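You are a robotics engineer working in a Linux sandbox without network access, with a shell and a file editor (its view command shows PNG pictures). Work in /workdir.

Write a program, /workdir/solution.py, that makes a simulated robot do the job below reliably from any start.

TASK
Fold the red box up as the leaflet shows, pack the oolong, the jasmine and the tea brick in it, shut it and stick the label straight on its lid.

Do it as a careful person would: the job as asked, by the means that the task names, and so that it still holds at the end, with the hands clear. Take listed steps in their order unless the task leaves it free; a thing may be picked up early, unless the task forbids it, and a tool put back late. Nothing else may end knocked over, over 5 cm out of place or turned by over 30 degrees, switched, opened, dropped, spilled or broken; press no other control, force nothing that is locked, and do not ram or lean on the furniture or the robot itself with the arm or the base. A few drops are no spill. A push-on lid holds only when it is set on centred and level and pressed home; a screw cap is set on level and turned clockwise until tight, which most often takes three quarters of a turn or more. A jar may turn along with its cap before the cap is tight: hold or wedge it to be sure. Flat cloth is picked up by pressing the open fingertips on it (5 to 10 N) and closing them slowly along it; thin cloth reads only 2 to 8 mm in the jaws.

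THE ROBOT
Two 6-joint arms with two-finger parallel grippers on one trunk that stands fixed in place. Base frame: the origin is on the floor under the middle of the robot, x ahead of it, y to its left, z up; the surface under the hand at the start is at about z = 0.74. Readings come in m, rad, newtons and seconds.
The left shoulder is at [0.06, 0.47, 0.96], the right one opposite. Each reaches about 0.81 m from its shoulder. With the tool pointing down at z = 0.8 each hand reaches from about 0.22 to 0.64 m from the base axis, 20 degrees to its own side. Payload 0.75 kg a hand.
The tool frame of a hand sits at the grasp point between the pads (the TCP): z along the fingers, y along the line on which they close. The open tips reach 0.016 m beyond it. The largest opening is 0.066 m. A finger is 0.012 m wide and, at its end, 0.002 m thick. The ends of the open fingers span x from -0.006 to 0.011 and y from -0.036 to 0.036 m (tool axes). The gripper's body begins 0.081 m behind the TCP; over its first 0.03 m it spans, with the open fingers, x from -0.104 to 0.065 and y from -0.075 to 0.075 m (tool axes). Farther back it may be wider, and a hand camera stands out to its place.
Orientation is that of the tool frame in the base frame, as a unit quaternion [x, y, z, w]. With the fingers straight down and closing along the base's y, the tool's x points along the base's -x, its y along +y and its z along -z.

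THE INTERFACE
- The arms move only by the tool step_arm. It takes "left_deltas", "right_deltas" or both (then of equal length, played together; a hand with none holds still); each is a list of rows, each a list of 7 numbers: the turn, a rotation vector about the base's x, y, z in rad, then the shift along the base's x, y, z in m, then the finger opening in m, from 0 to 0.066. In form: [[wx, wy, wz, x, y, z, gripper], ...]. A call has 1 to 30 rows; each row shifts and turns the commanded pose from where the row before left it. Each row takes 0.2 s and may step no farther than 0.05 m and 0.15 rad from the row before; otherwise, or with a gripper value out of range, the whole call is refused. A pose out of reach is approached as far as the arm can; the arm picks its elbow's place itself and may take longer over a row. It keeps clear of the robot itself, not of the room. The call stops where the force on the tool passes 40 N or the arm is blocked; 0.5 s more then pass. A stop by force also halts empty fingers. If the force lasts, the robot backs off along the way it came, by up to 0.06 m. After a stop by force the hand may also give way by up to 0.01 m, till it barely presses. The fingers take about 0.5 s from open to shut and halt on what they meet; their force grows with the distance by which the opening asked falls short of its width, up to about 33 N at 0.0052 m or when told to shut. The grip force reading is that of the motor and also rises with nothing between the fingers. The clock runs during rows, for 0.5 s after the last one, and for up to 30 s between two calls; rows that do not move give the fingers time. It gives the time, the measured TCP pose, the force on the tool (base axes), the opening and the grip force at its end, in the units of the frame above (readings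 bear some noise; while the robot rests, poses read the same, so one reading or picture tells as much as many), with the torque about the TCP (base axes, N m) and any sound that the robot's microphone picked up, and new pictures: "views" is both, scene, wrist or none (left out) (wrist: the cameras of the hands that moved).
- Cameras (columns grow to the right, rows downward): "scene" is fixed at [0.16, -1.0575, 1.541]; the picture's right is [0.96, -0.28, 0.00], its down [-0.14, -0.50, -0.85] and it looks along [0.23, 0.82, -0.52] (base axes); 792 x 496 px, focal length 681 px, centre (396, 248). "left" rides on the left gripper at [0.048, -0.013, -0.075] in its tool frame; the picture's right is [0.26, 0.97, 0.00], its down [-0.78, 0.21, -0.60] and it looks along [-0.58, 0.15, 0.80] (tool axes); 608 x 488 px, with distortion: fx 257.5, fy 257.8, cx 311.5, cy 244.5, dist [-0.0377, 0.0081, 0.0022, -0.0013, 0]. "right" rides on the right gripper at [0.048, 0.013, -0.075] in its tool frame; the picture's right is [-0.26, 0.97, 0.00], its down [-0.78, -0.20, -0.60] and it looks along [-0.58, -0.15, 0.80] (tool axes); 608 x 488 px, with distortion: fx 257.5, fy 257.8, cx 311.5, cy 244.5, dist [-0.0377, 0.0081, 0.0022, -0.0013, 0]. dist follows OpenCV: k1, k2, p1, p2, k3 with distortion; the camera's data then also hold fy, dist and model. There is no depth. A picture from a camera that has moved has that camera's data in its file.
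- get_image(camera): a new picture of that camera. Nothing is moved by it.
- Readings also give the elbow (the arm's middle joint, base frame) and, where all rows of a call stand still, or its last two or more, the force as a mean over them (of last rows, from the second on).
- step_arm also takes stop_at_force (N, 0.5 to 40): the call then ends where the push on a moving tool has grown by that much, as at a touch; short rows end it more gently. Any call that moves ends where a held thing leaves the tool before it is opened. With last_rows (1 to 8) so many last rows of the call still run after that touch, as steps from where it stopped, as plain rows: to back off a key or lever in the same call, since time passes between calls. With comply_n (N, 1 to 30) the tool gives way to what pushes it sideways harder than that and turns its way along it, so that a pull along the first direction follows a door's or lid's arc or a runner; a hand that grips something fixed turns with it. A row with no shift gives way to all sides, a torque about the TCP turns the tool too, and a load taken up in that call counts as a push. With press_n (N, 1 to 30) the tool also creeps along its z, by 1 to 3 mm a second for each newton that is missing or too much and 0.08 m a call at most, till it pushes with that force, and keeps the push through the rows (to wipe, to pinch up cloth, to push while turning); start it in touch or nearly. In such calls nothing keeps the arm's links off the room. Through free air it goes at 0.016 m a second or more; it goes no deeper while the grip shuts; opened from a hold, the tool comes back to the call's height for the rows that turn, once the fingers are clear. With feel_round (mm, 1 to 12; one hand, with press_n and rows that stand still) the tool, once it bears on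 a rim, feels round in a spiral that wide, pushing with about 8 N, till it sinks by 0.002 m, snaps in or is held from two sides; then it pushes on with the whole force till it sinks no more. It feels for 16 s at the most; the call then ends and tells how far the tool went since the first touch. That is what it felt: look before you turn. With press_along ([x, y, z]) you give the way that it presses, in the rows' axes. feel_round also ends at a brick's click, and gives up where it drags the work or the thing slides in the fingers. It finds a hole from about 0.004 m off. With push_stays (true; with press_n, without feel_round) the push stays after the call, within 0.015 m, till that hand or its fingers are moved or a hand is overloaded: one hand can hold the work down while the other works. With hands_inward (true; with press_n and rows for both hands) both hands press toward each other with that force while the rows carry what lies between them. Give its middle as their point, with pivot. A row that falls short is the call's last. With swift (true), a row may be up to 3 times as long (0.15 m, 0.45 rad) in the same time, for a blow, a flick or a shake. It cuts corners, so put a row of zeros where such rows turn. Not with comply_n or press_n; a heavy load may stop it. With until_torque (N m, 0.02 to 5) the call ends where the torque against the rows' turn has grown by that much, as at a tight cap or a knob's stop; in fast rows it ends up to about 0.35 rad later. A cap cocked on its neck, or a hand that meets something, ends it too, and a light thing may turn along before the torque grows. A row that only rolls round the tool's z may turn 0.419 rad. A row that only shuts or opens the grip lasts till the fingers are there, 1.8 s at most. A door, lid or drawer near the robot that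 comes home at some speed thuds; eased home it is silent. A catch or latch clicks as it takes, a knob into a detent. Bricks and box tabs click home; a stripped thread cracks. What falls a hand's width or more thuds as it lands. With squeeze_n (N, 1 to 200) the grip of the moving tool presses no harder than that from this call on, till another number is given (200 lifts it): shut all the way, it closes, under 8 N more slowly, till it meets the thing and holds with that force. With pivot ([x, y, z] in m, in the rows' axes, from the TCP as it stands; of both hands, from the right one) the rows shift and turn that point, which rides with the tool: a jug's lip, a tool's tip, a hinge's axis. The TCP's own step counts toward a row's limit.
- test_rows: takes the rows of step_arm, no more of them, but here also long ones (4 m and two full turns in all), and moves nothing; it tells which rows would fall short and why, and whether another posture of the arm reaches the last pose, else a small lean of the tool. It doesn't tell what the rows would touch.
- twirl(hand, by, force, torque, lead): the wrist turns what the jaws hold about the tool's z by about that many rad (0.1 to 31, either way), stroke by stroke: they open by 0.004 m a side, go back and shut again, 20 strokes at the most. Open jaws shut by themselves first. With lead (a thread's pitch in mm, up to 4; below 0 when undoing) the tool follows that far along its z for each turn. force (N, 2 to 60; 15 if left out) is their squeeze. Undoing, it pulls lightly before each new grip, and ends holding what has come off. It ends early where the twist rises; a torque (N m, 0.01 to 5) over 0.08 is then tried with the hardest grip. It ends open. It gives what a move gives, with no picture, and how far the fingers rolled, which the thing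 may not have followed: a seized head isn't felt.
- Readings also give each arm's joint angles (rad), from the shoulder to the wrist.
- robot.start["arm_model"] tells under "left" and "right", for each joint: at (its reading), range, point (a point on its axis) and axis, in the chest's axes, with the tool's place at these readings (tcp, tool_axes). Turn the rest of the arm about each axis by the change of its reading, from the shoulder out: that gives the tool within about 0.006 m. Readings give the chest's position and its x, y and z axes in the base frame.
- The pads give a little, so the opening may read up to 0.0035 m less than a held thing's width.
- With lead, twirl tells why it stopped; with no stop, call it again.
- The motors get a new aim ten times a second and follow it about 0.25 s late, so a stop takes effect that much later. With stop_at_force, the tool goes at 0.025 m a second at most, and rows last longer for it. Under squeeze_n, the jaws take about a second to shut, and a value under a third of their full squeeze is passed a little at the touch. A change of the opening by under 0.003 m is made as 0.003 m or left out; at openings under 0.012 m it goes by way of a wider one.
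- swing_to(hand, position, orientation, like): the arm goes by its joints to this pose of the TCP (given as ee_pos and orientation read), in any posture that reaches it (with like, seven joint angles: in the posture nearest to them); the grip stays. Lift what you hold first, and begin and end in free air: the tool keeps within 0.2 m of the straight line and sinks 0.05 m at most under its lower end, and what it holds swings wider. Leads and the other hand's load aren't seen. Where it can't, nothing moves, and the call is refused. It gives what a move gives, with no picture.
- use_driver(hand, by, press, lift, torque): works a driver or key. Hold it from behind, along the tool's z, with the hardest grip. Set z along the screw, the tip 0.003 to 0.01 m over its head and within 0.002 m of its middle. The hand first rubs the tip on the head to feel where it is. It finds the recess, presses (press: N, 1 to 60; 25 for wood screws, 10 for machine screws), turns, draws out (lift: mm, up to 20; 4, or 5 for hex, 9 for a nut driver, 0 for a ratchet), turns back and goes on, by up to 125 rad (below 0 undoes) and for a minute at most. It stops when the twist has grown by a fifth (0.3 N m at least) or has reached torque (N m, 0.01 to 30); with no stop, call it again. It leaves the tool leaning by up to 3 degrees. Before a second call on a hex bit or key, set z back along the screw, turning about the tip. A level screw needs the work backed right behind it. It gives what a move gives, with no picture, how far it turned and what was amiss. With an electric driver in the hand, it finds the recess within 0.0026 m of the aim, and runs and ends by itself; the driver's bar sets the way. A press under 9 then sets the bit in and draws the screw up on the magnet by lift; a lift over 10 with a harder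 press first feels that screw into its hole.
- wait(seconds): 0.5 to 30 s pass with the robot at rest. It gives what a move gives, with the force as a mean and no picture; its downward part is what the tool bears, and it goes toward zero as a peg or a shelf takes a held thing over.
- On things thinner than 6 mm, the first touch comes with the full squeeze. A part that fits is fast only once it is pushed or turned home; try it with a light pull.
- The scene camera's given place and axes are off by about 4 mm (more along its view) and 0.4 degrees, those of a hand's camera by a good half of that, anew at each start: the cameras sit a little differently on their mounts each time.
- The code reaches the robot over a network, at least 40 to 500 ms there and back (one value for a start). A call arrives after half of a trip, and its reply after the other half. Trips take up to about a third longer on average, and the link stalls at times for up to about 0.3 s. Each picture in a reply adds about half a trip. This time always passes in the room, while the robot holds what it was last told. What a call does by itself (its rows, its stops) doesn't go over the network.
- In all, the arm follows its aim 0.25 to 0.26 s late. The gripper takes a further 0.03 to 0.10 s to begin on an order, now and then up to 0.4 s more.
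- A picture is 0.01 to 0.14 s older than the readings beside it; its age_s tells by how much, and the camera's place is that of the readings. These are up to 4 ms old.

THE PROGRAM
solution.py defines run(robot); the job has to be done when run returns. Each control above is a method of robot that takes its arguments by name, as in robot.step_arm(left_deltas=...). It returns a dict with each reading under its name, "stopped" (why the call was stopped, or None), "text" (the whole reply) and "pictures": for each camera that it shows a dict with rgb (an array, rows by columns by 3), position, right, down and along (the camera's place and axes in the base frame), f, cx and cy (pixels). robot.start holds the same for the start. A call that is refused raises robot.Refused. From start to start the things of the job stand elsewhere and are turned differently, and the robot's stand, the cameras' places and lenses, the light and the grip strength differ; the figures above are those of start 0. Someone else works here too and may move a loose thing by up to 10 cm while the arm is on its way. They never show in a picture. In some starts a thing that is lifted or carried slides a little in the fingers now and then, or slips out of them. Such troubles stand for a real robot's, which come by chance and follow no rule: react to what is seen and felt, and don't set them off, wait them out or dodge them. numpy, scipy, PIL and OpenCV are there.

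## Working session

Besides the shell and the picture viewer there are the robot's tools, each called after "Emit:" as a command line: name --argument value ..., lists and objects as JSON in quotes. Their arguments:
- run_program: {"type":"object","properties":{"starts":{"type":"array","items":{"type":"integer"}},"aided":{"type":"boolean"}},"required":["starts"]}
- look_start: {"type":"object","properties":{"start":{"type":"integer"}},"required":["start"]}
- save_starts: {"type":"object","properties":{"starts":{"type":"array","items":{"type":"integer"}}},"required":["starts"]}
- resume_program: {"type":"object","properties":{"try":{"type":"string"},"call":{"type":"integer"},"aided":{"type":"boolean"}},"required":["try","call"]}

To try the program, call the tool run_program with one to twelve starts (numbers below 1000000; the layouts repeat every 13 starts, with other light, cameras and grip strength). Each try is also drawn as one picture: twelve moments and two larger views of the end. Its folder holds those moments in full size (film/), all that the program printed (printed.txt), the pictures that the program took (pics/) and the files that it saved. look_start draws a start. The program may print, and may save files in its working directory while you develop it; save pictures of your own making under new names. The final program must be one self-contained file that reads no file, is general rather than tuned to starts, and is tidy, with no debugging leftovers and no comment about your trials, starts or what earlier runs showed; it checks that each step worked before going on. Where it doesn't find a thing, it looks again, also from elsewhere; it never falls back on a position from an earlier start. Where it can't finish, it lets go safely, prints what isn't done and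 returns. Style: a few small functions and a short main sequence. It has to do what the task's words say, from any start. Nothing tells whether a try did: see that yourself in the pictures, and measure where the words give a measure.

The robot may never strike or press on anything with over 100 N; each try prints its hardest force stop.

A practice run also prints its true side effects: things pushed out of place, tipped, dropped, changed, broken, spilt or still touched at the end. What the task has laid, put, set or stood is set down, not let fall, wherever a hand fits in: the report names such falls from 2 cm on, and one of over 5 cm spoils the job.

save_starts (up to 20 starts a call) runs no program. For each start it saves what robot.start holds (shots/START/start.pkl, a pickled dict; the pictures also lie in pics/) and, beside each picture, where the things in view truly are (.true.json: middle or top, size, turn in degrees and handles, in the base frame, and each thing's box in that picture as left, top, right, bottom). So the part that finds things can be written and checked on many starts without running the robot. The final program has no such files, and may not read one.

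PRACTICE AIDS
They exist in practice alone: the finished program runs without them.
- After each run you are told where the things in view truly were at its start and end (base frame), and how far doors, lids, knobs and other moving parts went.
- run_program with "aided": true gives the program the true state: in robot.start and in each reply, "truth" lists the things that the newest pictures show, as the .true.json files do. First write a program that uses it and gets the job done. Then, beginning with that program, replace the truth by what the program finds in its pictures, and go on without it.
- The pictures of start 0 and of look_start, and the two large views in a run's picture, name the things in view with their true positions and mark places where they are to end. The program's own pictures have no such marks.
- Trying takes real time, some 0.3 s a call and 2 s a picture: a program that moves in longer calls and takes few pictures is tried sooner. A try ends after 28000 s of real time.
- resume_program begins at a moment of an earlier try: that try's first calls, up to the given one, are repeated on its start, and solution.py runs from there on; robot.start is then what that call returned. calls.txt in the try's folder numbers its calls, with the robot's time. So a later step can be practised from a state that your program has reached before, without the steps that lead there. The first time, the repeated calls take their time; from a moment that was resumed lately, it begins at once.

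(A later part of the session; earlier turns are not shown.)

```bash
cd /workdir && cat job.py
```

```text
# ---------------------------------------------------------------- folding
def own(a,name): return name+a.name[0].upper()
def mark(g,tag,*arms): pass
def attempt(g,action):
    """Do something; if it goes wrong, let go with both hands."""
    try: action()
    except Failed:
        for a in g.arms: back_off(g,a)
def insist(g,what,action,done,tries=3):
    """Try an action until done says that it has worked."""
    for _ in range(tries):
        attempt(g,action)
        if done(): return
    raise Failed(what)
def pinch(g,a,pose):
    g.move({a:pose},free=False,hold=2,squeeze_n=200)
    if not .001<a.width<.0045: raise Failed('the card is not between the fingers')
def lever_up(g,arms,name,edge,skew,span=56,angle=42):
    """Pin the card with one finger and roll the panel up by its edge with the other."""
    heel=np.array(edge)-(span,0); roll={a:-3.5 for a in arms}; wide=span+4; tight=(span-8)/1000
    def pose(turn,width,**k): return {a:crease_pose(a,heel,(1,0,0),(0,-1,0),skew,roll[a]+turn,width,**k) for a in arms}
    def path(way,**k): g.move({a:[w[a] for w in way] for a in arms},free=False,**k)
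    if misplaced(g,.02,7): place_blank(g)
    for a in arms: travel(g,a,pose(0,wide,lift=60)[a],[pose(k,wide)[a] for k in (0,angle)])
    see(g,*arms)
    g.move(pose(0,wide,lift=22),step=.015); see(g,*arms)
    g.move(pose(0,wide,lift=8),step=.004)
    for a in arms: g.settle(a)
    g.move(pose(0,wide,lift=1,push=11),free=False)
    for _ in range(9):
        outer=[a for a in arms if a.torque@np.cross(UP,a.dir(1,0,0))<.25]
        if not outer: break
        for a in outer: roll[a]+=.6
        g.move(pose(0,wide,lift=1,push=11),free=False)
    path([pose(k,span,lift=1,push=11,grip=tight) for k in (0,0,0,0,0,.5,1,2,4)],squeeze_n=6)
    path([pose(angle,span-3,lift=1,push=11,grip=tight)],turn=.06,squeeze_n=7,hold=3); g.dwell(6); mark(g,'levered',*arms)
    path([pose(angle*.6,span-2,lift=1,push=8,grip=tight)],turn=.1)
    path([pose(angle*.6,wide,lift=k) for k in (2,6,30)],step=.012,squeeze_n=200)
    g.move(pose(0,wide,lift=60),step=.02,turn=.14)
    g.ang.update({own(a,name):15 for a in arms})
CREASES={'inner':((201,-25),14),'fear':((138.5,-71),12),'bear':((138.5,71),22)}
def crease(g,arms,name):
    """Bend a flat panel so that it stands off the table far enough for a finger."""
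    def flat(): return [a for a in arms if g.ang.get(own(a,name),0)<12]
    def done(): return min(stand_back(g,**{own(a,name):10 for a in arms}))>=12
    if flat(): insist(g,'a flap does not come up off the table',lambda:lever_up(g,flat(),name,*CREASES[name]),done,4)
def crease_flaps(g):
    crease(g,g.arms,'inner'); crease(g,[g.left],'fear'); crease(g,[g.left],'bear')
def hold(g,a,u,v,lean):
    travel(g,a,hold_pose(a,u,v,lean,90),[hold_pose(a,u,v,lean)]); see(g,a)
    g.move({a:hold_pose(a,u,v,lean,8)},step=.015); g.move({a:hold_pose(a,u,v,lean,0,11)},free=False)
def let_go(g,a):
    p,R=a.tip(a.aim); g.move({a:[(p+UP*.002,R),(p+UP*.09,R)]},free=False,step=.02); rest(g,a)
def wall_names(a,v): return ('back',own(a,'bear')) if v>0 else ('front',own(a,'fear'))
def lift_wall(g,v):
    """Take a long wall by its ear and bend it part of the way up."""
    a,b=g.arms; name,ear=wall_names(a,v); top=64 if v>0 else 54
    crease(g,[a],ear[:-1])
    if misplaced(g,.025,8): place_blank(g)
    hold(g,b,-5,10*v,(-25,20,0))
    def beside(out,up): return shifted(low_pose(a,v,0,.044),a.dir(1,0,0)*out+UP*up)
    travel(g,a,beside(.035,.04),[low_pose(a,v,w,0) for w in (0,30,top)]); see(g,a,**{ear:4})
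    g.move({a:beside(.028,.012)},step=.012); see(g,a,**{ear:4})
    g.move({a:beside(.026,.002)},step=.008); g.settle(a); g.move({a:beside(.002,.001)},free=False,step=.008); pinch(g,a,low_pose(a,v,0,0))
    g.move({a:[low_pose(a,v,w,0) for w in np.linspace(0,top,5)]},free=False,turn=.08); g.dwell(6); mark(g,'lifted',b)
    g.move({a:low_pose(a,v,top*.62,0)},free=False,turn=.08)
    g.move({a:low_pose(a,v,top*.62,.04)},free=False,hold=1); g.move({a:low_pose(a,v,top*.62,.04,55)},step=.015)
    g.ang[name]=top*.5; g.ang[ear]=24; let_go(g,b)
def turn_wall(g,v):
    """Take the half raised wall by its ear and bend it far over, so that it springs back to upright."""
    a,b=g.arms; name,ear=wall_names(a,v); first=np.clip(g.ang[name]+22,50,90); way=[w for w,_ in OVER if w>first+8]
    if misplaced(g,.04,15): place_blank(g)
    hold(g,b,*((-5,10,(-25,20,0)) if v>0 else (0,-5,(-40,19,128))))
    travel(g,a,high_pose(a,v,first+6,.056,55),[high_pose(a,v,w,0) for w in way]); see(g,a,**{name:4,ear:4})
    g.move({a:high_pose(a,v,first,.056,20)},step=.012); see(g,a,**{name:4,ear:4})
    g.move({a:high_pose(a,v,first,.056)},step=.008); pinch(g,a,high_pose(a,v,first+6,0))
    g.ang[name]=first+6; let_go(g,b)
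    g.move({a:[high_pose(a,v,w,0,push=4) for w in way]},free=False,turn=.09); g.dwell(25); mark(g,'over',b)
    g.move({a:[high_pose(a,v,w,0) for w,_ in OVER[:1:-1]]},free=False,turn=.12)
    g.move({a:high_pose(a,v,90,.05)},free=False,hold=1); g.move({a:high_pose(a,v,90,.05,60)},step=.015)
    g.ang[name]=80; g.ang[ear]=0
def raise_walls(g):
    for action,v,least in ((lift_wall,-1,16),(lift_wall,1,16),(turn_wall,1,68),(turn_wall,-1,68)):
        name,ear=wall_names(g.left,v)
        insist(g,f'the {name} wall does not come up',lambda:action(g,v),lambda:stand_back(g,**{name:10,ear:6})[0]>least)
    g.goal=work_place(g,.062)
def sweep(g,a,poses,limit=6):
    """Push along the poses with as much force as it takes to keep up with them."""
    force=0
    for p,R,grip,n in poses:
        g.move({a:(p,R,grip,n*force)},free=False,step=.012)
        J=levers(a.side,a.q)@n
        force=float(np.clip(force-a.error()@n/(J@(J/STIFF)),0,limit))
def push_round(g,a,poses,name,**free):
    """Push a flap far round with closed fingertips, so that it springs back to a right angle."""
    first=poses(-31)[0]; arc=poses(0,25,50,75,95,115,132,146,146)
    travel(g,a,backed(first,.055),[first,*arc])
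    if free: see(g,a,**free)
    g.move({a:first[:3]},step=.012); sweep(g,a,arc); g.dwell(8); mark(g,name,a)
    way=[p[:3] for p in poses(130,110,90,70,55)]
    g.move({a:way+[backed(way[-1],.06)]},free=False,step=.012); g.ang[name]=82
def hold_rim(g,a):
    """Take the front wall between the pads, set it upright and by it draw the box to the work place."""
    travel(g,a,rim_pose(a,g.ang['front'],.04,55),[rim_pose(a,90,0)]); see(g,a,front=5); wall=g.ang['front']
    g.move({a:rim_pose(a,wall,.04)},step=.012); g.settle(a); pinch(g,a,rim_pose(a,wall,0))
    g.x[36:]=g.goal; g.ang['front']=90; g.loosen(.004,.03)
    g.move({a:rim_pose(a,90,0,2)},free=False,step=.01,turn=.05); g.settle(a); g.move({a:rim_pose(a,90,0,0,5)},free=False); mark(g,'rim')
def release_rim(g,a):
    g.move({a:[rim_pose(a,90,0),rim_pose(a,86,.036),rim_pose(a,86,.036)]},free=False); g.move({a:rim_pose(a,86,.036,55)},step=.015)
def centre_box(g):
    """Bring the open box back to the middle of both hands' reach if it has strayed."""
    def draw(): hold_rim(g,g.left); release_rim(g,g.left)
    def done(): return stand_back(g,front=5,back=5) and not misplaced(g,.012,4)
    if misplaced(g,.012,4): insist(g,'the box does not slide back',draw,done)
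def fold_ear_pair(g,a):
    b=g.other(a); hold_rim(g,b)
    for v in (1,-1):
        wall,ear=wall_names(a,v)
        if g.ang.get(ear,0)<68: push_round(g,a,lambda *angles:ear_poses(a,v,angles,EAR_LEAN[v]),ear,**{ear:5,wall:3})
    release_rim(g,b)
def fold_ears(g):
    for a in g.arms:
        free={own(a,'bear'):12,own(a,'fear'):12,'back':6,'front':6}
        insist(g,'an ear does not fold in',lambda:fold_ear_pair(g,a),lambda:min(stand_back(g,**free)[:2])>=68)
def hold_lid(g,a):
    """Take the lid by its edge, set it upright and press the box on the table."""
    travel(g,a,lid_pose(a,g.ang['back'],.05,75),[lid_pose(a,90,0)]); see(g,a,back=4); wall=g.ang['back']+g.ang.get('lid',0)*.4
    g.move({a:lid_pose(a,wall,.05)},step=.015); g.settle(a); pinch(g,a,lid_pose(a,wall,0))
    g.move({a:[lid_pose(a,wall,0,push=2),lid_pose(a,90,0,push=4)]},free=False,step=.008); g.ang.update(back=90,lid=0); g.loosen(.003,.02)
def release_lid(g,a):
    g.move({a:[lid_pose(a,90,0),lid_pose(a,90,.05),lid_pose(a,90,.05)]},free=False); g.move({a:lid_pose(a,90,.05,80)},step=.015)
def side_names(a): return [own(a,n) for n in ('outer','top','inner')]
def raise_side(g,a):
    """Catch the creased inner wall and by it bend the outer wall up."""
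    names=side_names(a); catch=[side_pose(a,u,z,6,w,1) for u,z,w in CATCH]; up=[side_grip(a,*k) for k in RAISE]
    travel(g,a,raised(catch[0],.05),catch+up); see(g,a,**{names[2]:4})
    g.move({a:raised(catch[0],.006)},step=.012); g.settle(a)
    g.move({a:catch},step=.005,free=False); pinch(g,a,up[0])
    g.move({a:up[1:]},free=False,step=.01); g.dwell(6); mark(g,'raised',a)
    back=side_grip(a,58,3,24); g.move({a:[side_grip(a,72,4,18),back]},free=False,step=.012)
    g.move({a:opened(back,.05)},free=False,hold=1); g.move({a:raised(opened(back,.05),.045)})
    g.ang.update(zip(names,(50,3,25)))
def fork_side(g,a):
    """Push the side wall upright with one finger and roll its top over with the other."""
    names=side_names(a); way=[fork_pose(a,*k) for k in FORK]
    travel(g,a,raised(backed(way[0],.008),.02),way); see(g,a,**dict(zip(names,(6,3,6)))); g.move({a:way[0]}); g.settle(a)
    g.move({a:way[1:]},free=False,step=.008)
    g.move({a:[fork_pose(a,94,28,push=(-1,0,-2)),fork_pose(a,94,22,push=(-1,0,-4))]},free=False,step=.004); mark(g,'fork',a)
    g.ang.update(zip(names,(90,25,85)))
def latch_side(g,a):
    """The other hand eases the inner wall upright; then the ridge is pressed down, which sinks the tab into its slot."""
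    b=g.other(a); presses={down:fork_pose(a,94,18,push=(-1,0,-down)) for down in (4,6,9,12,15,18)}
    away=[fork_pose(a,96,32),fork_pose(a,102,38),fork_pose(a,150,55)]
    def press(down,**k): g.move({a:presses[down]},free=False,step=.002,**k)
    def poke(u): g.move({b:poke_pose(b,u,16,1.5)},free=False,step=.002); mark(g,'poke',b)
    way=[poke_pose(b,*k) for k in POKE]; travel(g,b,raised(way[0],.03),way); see(g,b); unloaded=b.width; u=68
    g.move({b:[poke_pose(b,*k) for k in POKE]},free=False,step=.007); press(4); mark(g,'bent',b)
    while u<86 and b.width>unloaded-.0007: u+=2; poke(u)
    for down in (6,9,12,15,18):
        if b.width<unloaded-.0012: u-=1.5; poke(u)
        press(down,hold=2); mark(g,'down',b)
    g.move({b:poke_pose(b,58,17)},free=False,step=.006); mark(g,'back',b)
    g.move({b:poke_pose(b,45,100)},free=False,step=.015); press(4); g.move({a:away},free=False)
    g.ang.update(zip(side_names(a),(80,75,80)))
def fold_side(g,a):
    b=g.other(a); hold_lid(g,b)
    if g.ang.get(own(a,'outer'),0)<30: raise_side(g,a)
    fork_side(g,a); release_lid(g,b); latch_side(g,a)
def fold_sides(g):
    for a in g.arms[::-1]:
        def done(): return stand_back(g,**dict(zip(side_names(a),(16,20,20))),back=6,front=6)[0]>83
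        centre_box(g); insist(g,f'the {a.name} wall does not latch',lambda:fold_side(g,a),done)
        g.ang.update(zip(side_names(a),(89.5,93,86)))
    centre_box(g)
# ---------------------------------------------------------------- shutting
def fold_flap(g,a,name):
    panel,point,leans=('tuck',(25,236),TUCK_LEAN) if name=='tuck' else ('wingR',(115,166),WING_LEAN)
    if g.ang.get(name,0)<60: push_round(g,a,lambda *angles:flap_poses(a,panel,point,angles,leans),name)
def push_flaps(g):
    L,R=g.arms
    hold_lid(g,R); fold_flap(g,L,'wingL'); fold_flap(g,L,'tuck')
    travel(g,L,tuck_grip(L,80,.05,55),[tuck_grip(L,80,0)]); see(g,L,tuck=8); tuck=g.ang['tuck']
    g.move({L:tuck_grip(L,tuck,.05)},step=.012); pinch(g,L,tuck_grip(L,tuck,0)); release_lid(g,R)
    fold_flap(g,R,'wingR'); rest(g,R)
    g.move({L:[tuck_grip(L,tuck,.05)]*2},free=False); g.move({L:tuck_grip(L,tuck,.05,60)})
def fold_flaps(g):
    insist(g,'a flap of the lid does not fold in',lambda:push_flaps(g),lambda:min(stand_back(g,tuck=12,wingL=12,wingR=12,lid=6)[:3])>=60)
def crease_lid(g):
    """Pinch both wings flat, so that they stay in, and by them fold the lid most of the way down and back."""
    lid=g.ang.get('lid',0)
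    def both(*k,**kw): return {a:corner_pose(a,*k,**kw) for a in g.arms}
    def pinched(lid,push=0.): return {a:(p[0],p[1],0.,p[3]) for a,p in both(lid,11.5,26,push=push).items()}
    for a in g.arms: travel(g,a,corner_pose(a,lid,45,away=50),[corner_pose(a,k,10,22) for k in (0,35,70)])
    g.move(both(lid,45),step=.012)
    for a in g.arms: g.settle(a)
    g.move(both(lid,19,29),free=False,step=.005)
    g.move(pinched(lid),free=False,hold=6,squeeze_n=8.5); mark(g,'pinched')
    g.move(pinched(lid,2.5),free=False); g.move(pinched(25,2.5),free=False,step=.008)
    g.move({a:[pinched(k)[a] for k in (48,72)] for a in g.arms},free=False,step=.008); mark(g,'72',g.left)
    g.move({a:[pinched(k)[a] for k in (50,31)] for a in g.arms},free=False,step=.008)
    g.move({a:[corner_pose(a,31,22,28),corner_pose(a,30,44,38),corner_pose(a,28,48,38,away=60)] for a in g.arms},free=False,step=.01,squeeze_n=200)
    g.ang.update(lid=30,wingL=94,wingR=94)
def tuck_in(g):
    """With the other hand behind the box, bend the tuck flap in, lead it behind the front wall and press the lid down."""
    L,R=g.arms; lid=g.ang['lid']
    def go(*way,**k): g.move({L:[edge_pose(L,*w) for w in way]},free=False,step=.005,**k)
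    travel(g,R,raised(stop_pose(R,12),.04),[stop_pose(R)]); g.move({R:[stop_pose(R,10),stop_pose(R)]},step=.01); g.settle(R)
    travel(g,L,edge_pose(L,lid,40,50,45),[edge_pose(L,*k) for k in ((lid,120,30),(63,120,31),(75,107,55),(90,20,62))])
    g.move({L:edge_pose(L,lid,40,50)},step=.012); g.settle(L)
    go((lid+3,122,30),hold=1); go((max(lid+4,56),122,30),(63,120,31)); mark(g,'entry',R)
    go((69,115,44),(75,107,55),hold=1); mark(g,'in',R); go((76,70,60),(77,40,62),(90,20,62))
    go((91,20,62,0,12),hold=2); mark(g,'pressed',R); go((90,20,62))
    g.move({L:edge_pose(L,90,20,62,away=60),R:[stop_pose(R,10),raised(stop_pose(R,12),.05)]},free=False)
    g.ang.update(lid=80,tuck=90,wingL=90,wingR=90)
def shut_lid(g):
    insist(g,'the lid does not bend',lambda:crease_lid(g),lambda:stand_back(g,lid=12,tuck=6,wingL=6,wingR=6)[0]>18)
    insist(g,'the lid does not stay shut',lambda:tuck_in(g),lambda:stand_back(g,lid=20)[0]>84)
    g.ang['lid']=90
# ---------------------------------------------------------------- labelling
LABEL_PLACE=np.array([22.,0.,0.])
def label_error(g,view,z,pitch):
    """How far the label lies from its place on the lid, in mm and degrees; None if it is not there."""
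    g.loosen(.003,.02); g.track(view); plan=plan_grid(LABEL_PLACE[:2],(65,50),1); R,t=g.box()
    points=np.dstack([plan,z-plan[...,1]*np.tan(np.radians(pitch))])@R.T/1000+t
    white=cv2.morphologyEx((sample(view.shades['pale'],view.project(points))>.6).astype(np.uint8),cv2.MORPH_OPEN,np.ones((2,2)))
    outline=max(cv2.findContours(white,cv2.RETR_EXTERNAL,cv2.CHAIN_APPROX_NONE)[0],key=cv2.contourArea,default=None)
    if outline is None or cv2.contourArea(cv2.convexHull(outline))<1900: return None
    corners=cv2.boxPoints(cv2.minAreaRect(outline))[:,::-1]; du,dv=max(np.diff(corners,axis=0),key=np.linalg.norm)
    return np.r_[corners.mean(0)-(65.5,50.5),np.degrees(wrap(2*np.arctan2(dv,du))/2)]
def take_label(g,a):
    """Pinch the label's free edge, peel it off the feeder and bring it over the lid."""
    travel(g,a,finger_pose(a,g.things['label'][:2]+unit(homeward(a,g.things['label']))[:2]*.03,.22,10,OPEN))
    if look_again(g,'label',[g.look(a)],.04) is None: seek(g,a,'label')
    place=g.things['label']; lid=np.r_[g.at(*LABEL_PLACE)[:2],g.x[38]]
    def poses(pitch): return [label_pose(place,.076,pitch,.03,.04),label_pose(place,.076,pitch,.03),label_pose(place,.08,pitch,0,.012),label_pose(place,.095,pitch,0,.05),label_pose(lid,.11,32,0)]
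    way=poses(max((16,24,32),key=lambda pitch:min(merit(a,poses(pitch),np.zeros((0,3))),14)-pitch/10))
    travel(g,a,way[0],way[1:]); g.move({a:way[1]},step=.008); g.settle(a)
    g.move({a:opened(way[1],0)},free=False,hold=3,squeeze_n=200); mark(g,'label shut',a)
    g.move({a:way[2]},free=False,step=.003); g.move({a:way[3]},free=False,step=.008)
    del g.fixed['label']; g.move({a:way[4]},step=.03)
def aim_label(g,a):
    """Hold the label square over its place, as the other hand's camera sees it; returns the hand's aim."""
    b=g.other(a); aim=LABEL_PLACE.copy(); travel(g,b,press_pose(b,10,10,130,grip=OPEN))
    for _ in range(4):
        place=np.r_[g.at(*aim[:2])[:2],g.x[38]+np.radians(aim[2])]
        g.move({a:label_pose(place,.087,32,0)},step=.01); g.settle(a); mark(g,'label over',b)
        error=label_error(g,g.look(b),g.local(a.tip()[0])[2]-13,33)
        if error is None or np.abs(error).max()<1.5: break
        aim-=error
    return None if error is None else place
def lay_label(g,a,place):
    """Lay the label down and let go of it while the other hand pins it."""
    b=g.other(a); g.move({a:label_pose(place,.064,32,0)},step=.003,free=False); mark(g,'label laid',b)
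    g.move({b:press_pose(b,-18,12,64)},step=.012); g.move({b:press_pose(b,-18,12,54,6)},step=.004,free=False)
    g.move({a:label_pose(place,.067,32,.008)},free=False,hold=3)
    out=shifted(label_pose(place,.066,32,.008),a.dir(0,-1,0)*.014)
    g.move({a:out},step=.002,free=False); g.move({a:raised(out,.06)},step=.008,free=False); rest(g,a); mark(g,'label free',a)
    g.move({b:press_pose(b,-18,12,55)},free=False); g.move({b:press_pose(b,-18,12,64)},free=False)
def dab_label(g,a):
    """Press the label on, from its middle outward."""
    for du,v in ((0,0),(0,-17),(28,-17),(28,0),(28,16),(0,16),(-28,16),(-28,0),(-28,-17)):
        u=-LABEL_PLACE[0]-du
        g.move({a:[press_pose(a,u,v,64),press_pose(a,u,v,55)]},free=False,step=.008)
        g.move({a:press_pose(a,u,v,54,6)},free=False,hold=1); g.move({a:[press_pose(a,u,v,55),press_pose(a,u,v,64)]},free=False)
    g.move({a:press_pose(a,10,10,130,grip=OPEN)},free=False)
def stick_label(g):
    b,a=g.arms
    for _ in range(3):
        take_label(g,a); place=aim_label(g,a)
        if place is not None: break
        rest(g,a,b)
    else: raise Failed('the label does not come off the feeder')
    lay_label(g,a,place); dab_label(g,b); error=label_error(g,g.look(b),51.5,0); lid=stand_back(g,lid=8)[0]
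    if error is None or np.abs(error).max()>9: raise Failed('the label is not straight in its place')
    if lid<84: raise Failed('the lid has come open')
STEPS=(('finding the things',survey),('placing the blank',place_blank),('creasing the flaps',crease_flaps),('raising the long walls',raise_walls),
       ('folding the ears in',fold_ears),('rolling the side walls in',fold_sides),('packing the tea',pack_tea),('folding the flaps of the lid',fold_flaps),
       ('shutting the lid',shut_lid),('sticking the label on',stick_label))
```

```bash
cd /workdir && cat core.py dev.py
```

```text
import re
import numpy as np, time, pickle, cv2
from scipy.spatial import KDTree
from scipy.spatial.transform import Rotation as Rot
from scipy.sparse.csgraph import dijkstra
np.set_printoptions(precision=1,suppress=True,linewidth=200)
TABLE=0.74
OPEN=0.066
UP=np.array([0,0,1.])
def rx(a): c,s=np.cos(a),np.sin(a); return np.array([[1,0,0],[0,c,-s],[0,s,c]])
def ry(a): c,s=np.cos(a),np.sin(a); return np.array([[c,0,s],[0,1,0],[-s,0,c]])
def rz(a): c,s=np.cos(a),np.sin(a); return np.array([[c,-s,0],[s,c,0],[0,0,1]])
def expm(w): return cv2.Rodrigues(np.asarray(w,float))[0]
def logm(R): return Rot.from_matrix(R).as_rotvec()
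def wrap(a): return (a+np.pi)%(2*np.pi)-np.pi
def unit(v): v=np.asarray(v,float); return v/np.linalg.norm(v)
def frame(z,x):
    z=unit(z); x=np.array(x,float); x=unit(x-z*(x@z))
    return np.c_[x,np.cross(z,x),z]
def framey(z,y):
    z=unit(z); y=np.array(y,float); y=unit(y-z*(y@z))
    return np.c_[np.cross(y,z),y,z]
class Failed(Exception): pass
def cs(deg): return np.cos(np.radians(deg)),np.sin(np.radians(deg))
# ---------------------------------------------------------------- arms
L1,L2,L3,BEND=np.hypot(0.06,0.3),0.3,0.1997,np.arctan2(0.06,0.3)
TOOL=np.array([[0,0,1.],[0,1,0],[-1,0,0]])
TIP=np.array([0.0035,0,0.016])
LO=np.array([-3.03,-1.8,0.3,-3.03,-1.8,-3.03]); HI=np.array([3.03,1.19,3.08,3.03,2.17,3.03])
def fk(side,q):
    R=rz(-side*q[0])@ry(q[1]); p=np.array([0.06,0.47*side,0.96])+R@np.array([0.06,0,0.3])
    R=R@ry(q[2]-np.pi/2); p=p+R[:,0]*L2
    R=R@rx(-side*q[3])@ry(q[4])@rx(-side*q[5]); p=p+R[:,0]*L3
    return p,R@TOOL
def ik(side,p,R,near):
    w=p-R[:,2]*L3-np.array([0.06,0.47*side,0.96])
    r=np.hypot(w[0],w[1]); c=(r*r+w[2]**2-L1*L1-L2*L2)/(2*L1*L2)
    if c>1: return None
    e=np.arccos(c)
    q0=-side*np.arctan2(w[1],w[0]); q1=np.arctan2(r,w[2])-np.arctan2(L2*np.sin(e),L1+L2*c)-BEND; q2=e+BEND
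    M=(rz(-side*q0)@ry(q1+q2-np.pi/2)).T@R@TOOL.T
    b=np.arccos(np.clip(M[0,0],-1,1)); a=-side*np.arctan2(M[1,0],-M[2,0]); g=-side*np.arctan2(M[0,1],M[0,2])
    sols=[q for q in (np.array([q0,q1,q2,a,b,g]),np.array([q0,q1,q2,wrap(a+np.pi),-b,wrap(g+np.pi)])) if (q>LO).all() and (q<HI).all()]
    return min(sols,key=lambda q:np.abs(q-near).sum()) if sols else None
def levers(side,q):
    """How the fingertips move with each joint, 6 by 3."""
    def tip(q): p,R=fk(side,q); return p+R@TIP
    p=tip(q)
    return np.array([(tip(q+d*1e-4)-p)/1e-4 for d in np.eye(6)])
def _slab(*rows): return np.array([(x,y,z) for z,x0,x1,y0,y1 in rows for x in (x0,x1) for y in (y0,y1)])/1000
FINGER=[_slab((17,-2,9.5,-1,4),(-9,-11,14.5,1,15)),_slab((-9,-11,14.5,1,15),(-45,-20,21,3,34),(-66,-20,21,3,36))]
SAG=np.array([0,0.035,0.04,0.06,0.012,0])
STIFF=np.array([43,265,227,10.4,37.1,10.4])
class Arm:
    def __init__(s,rig,name,side):
        s.rig,s.name,s.side=rig,name,side
        s.block=slice(0,15) if side>0 else slice(15,30)
        s.read(rig.robot.start)
        s.cmd=fk(side,s.q+SAG*levers(side,s.q)[:,2])
        s.dead=np.array([3,17,6.5,4,4,4])*1e-3; s.bias=np.zeros(6); s.way=np.zeros(6)
        s.aim=s.q.copy(); s.lead=s.q.copy(); s.grip=OPEN; s.push=np.zeros(3); s.load=0.; s.adrift=False
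    def read(s,r):
        s.q=np.delete(r[s.name+'_joint angles'],2); s.width=r[s.name+'_gripper_width']; s.force=np.array(r[s.name+'_wrist_force']); s.torque=np.array(r.get(s.name+'_ft_torque',[0,0,0]))
    def tool(s,q,x=None):
        c=(s.rig.x if x is None else x)[s.block]; p,R=fk(s.side,q+c[:6])
        return p+c[6:9],R
    def tip(s,q=None):
        p,R=s.tool(s.q if q is None else q)
        return p+R@TIP,R
    def solve(s,p,R,near=None):
        c=s.rig.x[s.block]; q=ik(s.side,p-R@TIP-c[6:9],R,s.aim if near is None else near)
        return None if q is None else q-c[:6]
    def plan(s,poses,step,turn,joint):
        """Joint aims and openings, one a row, through the given fingertip poses."""
        out=[]; q=s.aim; g0=s.grip; F0=s.push
        for pose in poses:
            p,R=pose[:2]; g=pose[2] if len(pose)>2 and pose[2] is not None else g0; F=np.array(pose[3],float) if len(pose)>3 else np.zeros(3); p0,R0=s.tip(q); w=logm(R@R0.T)
            end=s.solve(p,R,pose[4] if len(pose)>4 else q)
            if end is None: raise Failed(f'the {s.name} hand cannot reach {np.round(p*1000)}')
            if joint:
                n=int(np.ceil(max(np.abs(end-q)[:3].sum()*0.5/step,np.abs(end-q)[3:].max()/0.15,1)))
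                fine=[s.tip(q+(end-q)*f) for f in np.linspace(0,1,n+1)]
                n=int(np.ceil(n*max(1,max(np.linalg.norm(logm(a[1]@b[1].T)) for a,b in zip(fine,fine[1:]))/turn)))
                qs=[q+(end-q)*(k+1)/n for k in range(n)]
            else:
                n=int(np.ceil(max(np.linalg.norm(p-p0)/step,np.linalg.norm(w)/turn,np.linalg.norm(F-F0)/3,1e-3))); qs=[]
                for k in range(n):
                    f=(k+1)/n; q=s.solve(p0+(p-p0)*f,expm(w*f)@R0,q)
                    if q is None: raise Failed(f'the {s.name} hand cannot get to {np.round(p*1000)}')
                    qs.append(q)
            out+=[(a,g0+(g-g0)*(k+1)/n,F0+(F-F0)*(k+1)/n) for k,a in enumerate(qs)]; q=qs[-1]; g0=g; F0=F
        return out
    def follow(s,q,poses):
        """The joint angles along the poses from q on, or None where the wrist cannot follow them."""
        qs=[q]
        for a,b in zip(poses,poses[1:]):
            w=logm(b[1]@a[1].T); n=int(np.linalg.norm(w)/.12)+1
            for f in np.arange(1,n+1)/n:
                qs.append(s.solve(a[0]+f*(b[0]-a[0]),expm(f*w)@a[1],qs[-1]))
                if qs[-1] is None or np.abs(qs[-1]-qs[-2]).max()>1: return None
        qs=np.array(qs)
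        return qs if (qs>LO).all() and (qs<HI).all() else None
    def postures(s,poses):
        q=s.solve(*poses[0][:2])
        return [] if q is None else [qs for qs in (s.follow(q,poses),s.follow(flipped(q),poses)) if qs is not None]
    def posture(s,poses):
        """Joint angles for the first pose from which the wrist can follow the rest without turning over."""
        options=s.postures(poses)
        if not options: raise Failed(f'the {s.name} hand cannot make the move from {np.round(poses[0][0]*1000)}')
        return min(options,key=lambda qs:np.abs(qs[0]-s.aim).sum()+3*(qs[0,4]<0)+20*max(0,np.abs(qs[:,[3,5]]).max()-2.75))[0]
    def swing(s,q):
        """By the joints to q, which also gives the arm a known command again."""
        J=levers(s.side,q); s.way=np.sign(q-s.q); p,R=fk(s.side,q+SAG*J[:,2]+s.bias+s.dead*s.way)
        try: r=s.rig.robot.swing_to(hand=s.name,position=p.tolist(),orientation=Rot.from_matrix(R).as_quat().tolist(),like=np.insert(q,2,0).tolist())
        except s.rig.robot.Refused as refusal: raise Failed(refusal)
        s.read(r); s.cmd,s.aim,s.lead,s.push,s.adrift=(p,R),q.copy(),q.copy(),np.zeros(3),False
        if r['stopped']: s.resync(); raise Failed(f'the {s.name} hand met something on its way')
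    def row(s,q,g,F):
        """One row of step_arm, led by the joints' friction and sag."""
        J=levers(s.side,q); lead=q+J@F/STIFF
        s.way=np.clip(s.way+(lead-s.lead)/0.0015,-1,1); s.aim,s.lead,s.grip,s.push=q,lead,g,F
        p,R=fk(s.side,lead+SAG*J[:,2]+s.bias+s.dead*s.way)
        w,d=logm(R@s.cmd[1].T),p-s.cmd[0]
        w*=min(1,0.149/max(np.linalg.norm(w),1e-9)); d*=min(1,0.049/max(np.linalg.norm(d),1e-9))
        s.cmd=(s.cmd[0]+d,expm(w)@s.cmd[1])
        return [*w,*d,float(np.clip(g,0,OPEN))]
    def resync(s):
        s.cmd=fk(s.side,s.q+SAG*levers(s.side,s.q)[:,2]); s.aim=s.q.copy(); s.lead=s.q.copy(); s.push=np.zeros(3); s.way[:]=0; s.adrift=True
    def learn(s):
        if s.adrift: return
        e=s.aim-s.q
        if np.abs(e[[3,5]]).max()>0.025 and abs(s.q[4])<0.45: e[[3,5]]=0
        e=np.clip(e,-0.015,0.015)*(np.abs(s.way)>0.99)
        s.bias+=0.6*e; s.dead=np.clip(s.dead+0.2*e*s.way,0.001,0.025)
    def at(s,u,v,w): return s.rig.at(-s.side*u,v,w)
    def dir(s,u,v,w): return s.rig.box()[0]@unit([-s.side*u,v,w])
    def pose(s,point,back,camera,grip=None,push=(0,0,0)):
        return s.at(*point),frame(-s.dir(*back),s.dir(*camera)),grip,s.dir(*push)*np.linalg.norm(push) if any(push) else np.zeros(3)
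    def error(s): return s.tip()[0]-s.tip(s.aim)[0]
class Rig:
    def __init__(s,robot):
        s.robot=robot; s.reply=robot.start
        arm=[0.02,0.01,0.012,0.045,0.025,0.04]+[0.004]*3+[0.0025]*3+[0.003]*3
        s.x=np.zeros(39); s.P=np.diag(np.array(arm*2+[0.006]*3+[0.006]*3+[0.02,0.02,0.1])**2)
        s.left,s.right=Arm(s,'left',1),Arm(s,'right',-1); s.arms=(s.left,s.right)
        s.ang={}; s.fixed={}; s.things={}; s.goal=None
    def other(s,a): return s.left if a is s.right else s.right
    def call(s,rows,**options):
        """One step_arm call; returns why it was stopped, if it was."""
        reply=s.robot.step_arm(views='none',**{a.name+'_deltas':r for a,r in rows.items()},**options)
        for a in s.arms:
            a.read(reply)
            if reply['stopped'] and (a in rows or 'force' in reply['stopped']): a.resync()
            if abs(a.q[3]-a.aim[3])>2.4: a.aim,a.lead=flipped(a.aim),flipped(a.lead)
        return reply['stopped']
    def move(s,paths,step=0.025,turn=0.11,joint=False,free=True,hold=0,**options):
        """Take the fingertips through poses (point, axes, opening, push); free says that they touch nothing."""
        plans={a:a.plan(p if isinstance(p,list) else [p],step,turn,joint) for a,p in paths.items()}
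        done,n=0,max(map(len,plans.values()))+hold
        while done<n:
            end=min(n,done+30)
            why=s.call({a:[a.row(*p[min(i,len(p)-1)]) for i in range(done,end)] for a,p in plans.items()},**options)
            if why and ('left the tool' not in why or any(a.load for a in plans)): raise Failed(why)
            done=done+max(1,int(re.search(r'row (\d+)',why)[1])) if why else end
        if free:
            for a in plans: a.learn()
        else: s.loosen(.001,.007)
    def dwell(s,seconds):
        """Keep still, so that a fold that is held takes its set."""
        s.robot.wait(seconds=seconds)
    def settle(s,a,tol=0.0012,tries=3):
        for _ in range(tries):
            if np.linalg.norm(a.error())<tol: break
            e=a.aim-a.q; a.way=np.where(np.abs(e)>0.0015,np.sign(e),a.way*0.5)
            s.call({a:[a.row(a.aim,a.grip,a.push)]}); a.learn()
    # ------------------------------------------------------------ seeing
    def box(s,x=None):
        b=(s.x if x is None else x)[36:]
        return rz(b[2]),np.array([b[0],b[1],TABLE+CARD/2])
    def at(s,u,v,w=0.):
        R,t=s.box()
        return t+R@np.array([u,v,w])/1000-UP*CARD/2
    def local(s,p):
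        R,t=s.box()
        return (p-t+UP*CARD/2)@R*1000
    def camera(s,view,x):
        if view.arm is None: return view.p0+x[30:33],expm(x[33:36])@view.R0
        a=view.arm; c=x[a.block]; p0,R0=fk(a.side,view.q); p,R=a.tool(view.q,x)
        return p+R@((view.p0-p0)@R0+c[9:12]),R@expm(c[12:15])@R0.T@view.R0
    def look(s,arm=None,pic=None):
        name=arm.name if arm else 'scene'
        if pic is None:
            pic=s.robot.get_image(camera=name)['pictures'][name]
        v=View(pic); v.arm=arm; v.q=arm.q.copy() if arm else None; v.p0,v.R0=v.p,v.R
        v.p,v.R=s.camera(v,s.x)
        if arm:
            p,R=arm.tool(v.q)
            for k in (1,-1):
                for part in FINGER:
                    hull=cv2.convexHull(v.project(p+((part+[0,arm.width/2,0])*[1,k,1])@R.T).astype(np.int32))
                    cv2.fillConvexPoly(v.hidden,hull,1)
        v.classify(); shade(v)
        return v
    def match(s,views,box,ang):
        """How much of the red in the views a box in this place and fold accounts for."""
        poses=panel_poses(ang); R,t=s.box(np.r_[s.x[:36],box])
        return np.mean([(v.kind*cover(v,v.R.T@R,(t-v.p)@v.R,poses)).sum()/max((v.kind>0).sum(),200) for v in views])
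    def search(s,views,box,free,reach):
        names=list(free); x=np.r_[box,[s.ang.get(n,0.) for n in names]]; x0=x.copy(); spread=np.array([free[n] for n in names],float)
        def score(x): return s.match(views,x[:3],{**s.ang,**dict(zip(names,x[3:]))})-0.002*np.sum(((x-x0)[3:]/spread)**2)
        step=np.r_[reach,reach,reach/0.12,spread]; best=score(x)
        while step[0]>0.0008:
            start=x
            for d in np.diag(step):
                for y in (x+d,x-d):
                    c=score(y)
                    if c>best: x,best=y,c; break
            if x is start: step/=2
            elif (c:=score(2*x-start))>best: x,best=2*x-start,c
        return best,x[:3],dict(zip(names,x[3:]))
    def jacobian(s,fun):
        y=fun(s.x)
        return y,np.stack([(fun(s.x+d*1e-5)-y)/1e-5 for d in np.eye(len(s.x))],1)
    def update(s,H,S,dy,C):
        K=s.P@H.T@np.linalg.inv(S); s.x=s.x+K@dy; s.P=s.P-K@(S-C)@K.T
    def loosen(s,shift,turn):
        s.P[36:,36:]+=np.diag([shift,shift,turn])**2
    def track(s,view,free={},commit=True):
        view.p,view.R=s.camera(view,s.x); Rb,tb=s.box()
        A0,o0=view.R.T@Rb,(tb-view.p)@view.R
        def rel(x):
            (p,R),(Rb,tb)=s.camera(view,x),s.box(x); D=R.T@Rb@A0.T
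            return np.r_[logm(D),(tb-p)@R-D@o0]
        _,H=s.jacobian(rel)
        S=H@s.P@H.T+np.diag([0.005]*3+[0.0008]*3 if view.arm else [0.0003]*3+[0.0003]*3)**2
        f=fit_box(view,A0,o0,S,s.ang,free)
        if f and commit and f['n']>=15:
            s.update(H,S,f['x'][:6],f['cov'][:6,:6]); s.ang=f['ang']; view.p,view.R=s.camera(view,s.x)
        return f
    def fit_fingers(s,view):
        a=view.arm; f=np.linspace(.15,.85,8)[:,None]; P=[]; side=[]
        for k in (1,-1):
            A,B=np.array([8.4,32.4*k,16]),np.array([-1,32.4*k,16]); O=A+[0,2.9*k,0]
            for p,q in ((O+[5.1,10.7*k,-25],O),(A,B),(B,B+[-9.2,2.6*k,-25])): P.append(p+f*(q-p)); side.append(k)
        P=np.array(P)/1000
        def pixels(x):
            p,R=a.tool(view.q,x); c,Rc=s.camera(view,x)
            return view.pix((p+P@R.T-c)@Rc)
        px=pixels(s.x); t=px[:,-1]-px[:,0]; t*=(np.array(side)/np.linalg.norm(t,axis=1))[:,None]
        N=np.repeat(np.c_[-t[:,1],t[:,0]],len(f),0); px=px.reshape(-1,2)
        y,H=s.jacobian(lambda x:(pixels(x).reshape(-1,2)*N).sum(1)); S0=H@s.P@H.T; r=np.zeros(len(y))
        for reach in (22,12,6,3):
            d=np.arange(-reach,reach+.1,.5); L=px[:,None]+N[:,None]*(r[:,None]+d)[...,None]
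            b0,b1=sample(view.bright,L-N[:,None]),sample(view.bright,L+N[:,None]); sc=(b1-b0)*(b0<90)
            z=r+d[sc.argmax(1)]
            for c in (reach,reach/2,reach/4):
                noise=np.diag(np.where(sc.max(1)>12,1.+(c/3)**2,1e6)*(1+((z-r)/c)**2)**2); r=S0@np.linalg.solve(S0+noise,z)
        K=s.P@H.T@np.linalg.inv(S0+noise); s.x=s.x+K@z; s.P=s.P-K@H@s.P
        return int((np.abs(z-r)<1).sum())
# ================================================================ development hooks
import traceback,sys
NAMES={'front wall':'front','back wall':'back','lid':'lid','tuck flap':'tuck'}
for _w,_k in (('left','L'),('right','R')):
    NAMES.update({f'{_w} front ear':'fear'+_k,f'{_w} back ear':'bear'+_k,f'{_w} outer wall':'outer'+_k,f'{_w} wall top':'top'+_k,f'{_w} inner wall':'inner'+_k,f'{_w} lid wing':'wing'+_k})
def true_angles(T): return {NAMES[t['name'][8:]]:t['now'] for t in T or [] if 'now' in t}
def true_box(T):
    b=[t for t in T or [] if t['name']=='red box']
    return np.array([*b[0]['centre'][:2],np.radians(b[0]['yaw'])]) if b else None
def overlay(g,view):
    im=view.rgb[...,::-1].copy(); Rb,tb=g.box(); view.p,view.R=g.camera(view,g.x); Q=(model_points(g.ang)[0]@Rb.T+tb-view.p)@view.R
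    for p,z in zip(view.pix(Q),Q[:,2]):
        if z>0.01 and np.abs(p).max()<5000: cv2.circle(im,tuple(np.round(p).astype(int).tolist()),0,(255,255,0),-1)
    return im
class Counter:
    def __init__(s,robot): s._r=robot; s.n=0; s.start=robot.start; s.Refused=robot.Refused; s.seen={}; s.last=None
    def truth(s,age=3): return [t for n,t in s.seen.values() if n>s.n-age]
    def __getattr__(s,k):
        f=getattr(s._r,k)
        def call(**a):
            s.n+=1; r=f(**a); s.last=r
            if k=='get_image': s.seen.update({t['name']:(s.n,t) for t in r.get('truth') or []})
            if r.get('stopped'): log('STOPPED',r['stopped'][:110])
            for l in r['text'].split('\n'):
                if 'heard' in l: log('SOUND',l)
            return r
        return call
G=[None]; LOUD=[0]
def log(*a):
    print(G[0].robot.n if G[0] else '',*a,file=open('log.txt','a'))
    if any(k in str(a[0]) for k in ('FAILED','GAVE','DONE')): print(G[0].robot.n,' '.join(map(str,a))[:150])
def ints(x): return '('+' '.join(f'{v:.0f}' for v in x)+')'
def boxerr(g,T):
    t=true_box(T)
    if t is None: return ''
    e=g.x[36:]-t; tilt=[x['tilt'] for x in T if x['name']=='red box'][0]
    return 'box'+ints([*t[:2]*1000,np.degrees(t[2])])+' err'+ints([*e[:2]*1000,np.degrees(wrap(e[2]))])+(f' tilt{tilt}' if tilt>1 else '')
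def hands(g): return ' '.join(f'{a.name[0]}{ints(g.local(a.tip()[0]))}e{ints(a.error()@g.box()[0]*1000)}w{a.width*1000:.1f}' for a in g.arms if a.tip()[0][2]<0.89)
def mark(g,tag,*arms):
    for a in arms: cv2.imwrite(f'm{g.robot.n:04d}{a.name[0]}_{tag.replace(" ","")}.jpg',g.look(a).rgb[...,::-1])
    T=g.robot.truth(len(arms)); A=true_angles(T); lab=[t for t in T if t['name']=='label' and tag.startswith('label')]
    log(' *',tag,*[f'{k}={x:.0f}' for k,x in sorted(A.items()) if abs(x)>2 and abs(x-90)>2.5],boxerr(g,T),hands(g),*[ints([*g.local(np.array(t['centre'])),t['yaw'],t['tilt']]) for t in lab])
def hook(name,after=None,before=None,where=None):
    where=globals() if where is None else where; old=where[name]
    def new(*a,**k):
        if before: before(*a,**k)
        try: r=old(*a,**k)
        except Failed as e:
            if not getattr(e,'told',0): log('FAILED in',name,':',e,hands(G[0])); e.told=1
            raise
        if after: after(r,*a,**k)
        return r
    where[name]=new
def _fit(score,g,views,**free):
    T=g.robot.truth(len(views)); A=true_angles(T)
    log(f'  fit {score:.2f}',*[f'{k}={g.ang.get(k,0):.0f}/{A.get(k,np.nan):.0f}' for k in free],boxerr(g,T),*[f'!{k}={g.ang.get(k,0):.0f}/{x:.0f}' for k,x in A.items() if k not in free and abs(x-g.ang.get(k,0))>9])
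    cv2.imwrite(f'o{g.robot.n:04d}.jpg',np.hstack([overlay(g,v) for v in views]))
def _see(r,g,*arms,**free):
    T=g.robot.truth(len(arms)); A=true_angles(T); t=true_box(T)
    bad=t is not None and (np.abs((g.x[36:38]-t[:2])-getattr(g,'off',0)).max()>.004 or abs(wrap(g.x[38]-t[2]))>.04)
    if bad or r<.7 or any(abs(g.ang.get(k,0)-A[k])>7 for k in free if k in A): log(f'  see {r:.2f}',*[a.name[0] for a in arms],*[f'{k}={g.ang.get(k,0):.0f}/{A.get(k,np.nan):.0f}' for k in free],boxerr(g,T))
def _off(score,g,views,**free):
    t=true_box(g.robot.truth(len(views)))
    if t is not None: g.off=g.x[36:38]-t[:2]
def _again(r,g,name,views,reach):
    t=g.robot.seen.get(name); x=g.things[name]
    log('  look',name,r if r is None else round(r*1000),ints([*x[:2]*1000,np.degrees(x[2])]),t and ints([*(x[:2]-t[1]['centre'][:2])*1000,t[1]['centre'][2]*1000,t[1]['yaw'],t[1]['tilt']]))
hook('fit',_off); hook('fit',_fit); hook('see',_see); hook('look_again',_again)
hook('survey',lambda r,g:log('goal',ints([*g.goal[:2]*1000]),'edge',round(g.edge,3),*[n[0]+ints([*x[:2]*1000,np.degrees(x[2])]) for n,x in g.things.items()]))
hook('label_error',lambda r,g,v,z,p:log('  label error',None if r is None else r,round(z)))
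hook('choose_grasp',lambda r,g,name,to,*k:log(' grasp',name,ints(to[:2]*1000),round(r[0]),ints([*np.degrees(r[1][:2]),r[1][2]])))
hook('slide_blank',before=lambda g,a,b:log(' slide',*[ints([*s[:2]*1000,np.degrees(s[2])]) for s in (a,b)]))
for _n in 'lever_up lift_wall turn_wall fold_ear_pair centre_box raise_side fork_side latch_side push_flaps crease_lid tuck_in take_label fetch seek back_off'.split():
    hook(_n,before=lambda g,*a,_n=_n:log(' >',_n,*[getattr(x,'name',x) for x in a if isinstance(x,(Arm,int,str))]))
for _n in 'pinch travel fold_side carry see'.split(): hook(_n)
_move=Rig.move
def _loud(s,paths,*a,**k):
    try: _move(s,paths,*a,**k)
    except Failed as e:
        if not getattr(e,'told',0): log('FAILED in move from',sys._getframe(2).f_code.co_name,':',str(e)[:90],hands(s)); e.told=1
        raise
    if LOUD[0]: log('    ',*[f"{a.name[0]} F{ints(a.force@s.box()[0])} g{s.robot.last[a.name+'_finger_force']}" for a in paths],hands(s))
Rig.move=_loud
def ckpt(g,name,step=0):
    d=dict(n=g.robot.n,step=step,rig={k:v for k,v in g.__dict__.items() if k not in('robot','reply','left','right','arms')},arms=[{k:v for k,v in a.__dict__.items() if k!='rig'} for a in g.arms])
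    d['rig']['fixed']={k:v.astype(np.float16 if k=='leaflet' else np.float32) for k,v in g.fixed.items()}
    import zlib; open(f'ck_{name}.pkl','wb').write(zlib.compress(pickle.dumps(d)))
def begin(robot):
    g=G[0]=Rig.__new__(Rig); robot=Counter(robot)
    if not RESUME: g.__init__(robot); return g,0
    import zlib,base64; d=pickle.loads(zlib.decompress(base64.b64decode(RESUME))); g.__dict__.update(d['rig']); g.robot=robot; g.reply=robot.start; robot.n=d['n']
    g.fixed={k:v.astype(float) for k,v in g.fixed.items()}; g.left,g.right=g.arms=tuple(Arm.__new__(Arm) for _ in range(2))
    for a,s in zip(g.arms,d['arms']): a.__dict__.update(s); a.rig=g
    return g,d['step']
def steps(g,first,last=99):
    try:
        for k,(what,step) in enumerate(STEPS):
            if first<=k<last: log('STEP',k,what); ckpt(g,k,k); globals()[step.__name__](g)
        ckpt(g,'end',last); log('DONE')
    except Exception as e:
        log('GAVE UP',repr(e)[:200],[f'{f.name}:{f.lineno}' for f in traceback.extract_tb(e.__traceback__) if f.name not in('new','steps','<lambda>')][-4:])
    for a in (*g.arms,None): cv2.imwrite(f'z{a.name[0] if a else "s"}.jpg',overlay(g,g.look(a)))
    T=g.robot.truth(3); log('END',*[f'{k}={x:.0f}' for k,x in sorted(true_angles(T).items())],boxerr(g,T))
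    t=true_box(T)
    if t is not None: log('END',*[x['name'][:5]+ints([*turned(x['centre'][:2]-t[:2],-t[2])*1000,x['centre'][2]*1000-740,(x['yaw']-np.degrees(t[2])+180)%360-180,x['tilt']]) for _,x in g.robot.seen.values() if x['name'] in SIZE])
LAST=99
def run(robot): steps(*begin(robot),LAST)
SNAP=[0]
def snap(g,tag):
    v=g.look(); cv2.imwrite(f's{g.robot.n:04d}_{tag}.jpg',v.rgb[60:400,180:620,::-1]); T=g.robot.truth(1); A=true_angles(T)
    log(' #',tag,*[f'{k}={x:.0f}' for k,x in sorted(A.items()) if abs(x)>2 and k[:3] in('out','top','inn','fro','bac','lid')],boxerr(g,T),hands(g))
_move2=Rig.move
def _snapping(s,*a,**k):
    _move2(s,*a,**k)
    if SNAP[0]: snap(s,sys._getframe(1).f_code.co_name)
Rig.move=_snapping
def trial(f):
    def run(robot):
        g,k=begin(robot)
        try: f(g,*g.arms)
        except Exception as e: log('GAVE UP',repr(e)[:150],[f'{f.name}:{f.lineno}' for f in traceback.extract_tb(e.__traceback__) if f.name not in('new','<lambda>','_loud','_snapping')][-3:])
        steps(g,99)
    return run
DUMP=[0]
def _dump(kind):
    def f(g,*arms,**free):
        if DUMP[0]: g._dump=dict(kind=kind,x=g.x.copy(),P=g.P.copy(),ang=dict(g.ang),free=free); g._views=[]
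    return f
_look=Rig.look
def _keep(s,arm=None,pic=None):
    if getattr(s,'_dump',None) is not None and pic is None:
        pic=s.robot.get_image(camera=arm.name if arm else 'scene')['pictures'][arm.name if arm else 'scene']
        s._views.append(dict(name=arm and arm.name,q=arm and arm.q.copy(),width=arm and arm.width,pic={**pic,'rgb':cv2.imencode('.jpg',np.asarray(pic['rgb']),[1,97])[1]}))
    return _look(s,arm,pic)
Rig.look=_keep
def _save(r,g,*a,**k):
    d=g.__dict__.pop('_dump',None)
    if d: T=g.robot.truth(len(g._views)); pickle.dump({**d,'views':g._views,'box':true_box(T),'true':true_angles(T),'other':[(b.q.copy(),b.width) for b in g.arms]},open(f'd{g.robot.n:04d}.pkl','wb'))
    g.__dict__.pop('_views',None)
hook('see',_save,_dump('see')); hook('locate',_save,_dump('locate'))
```

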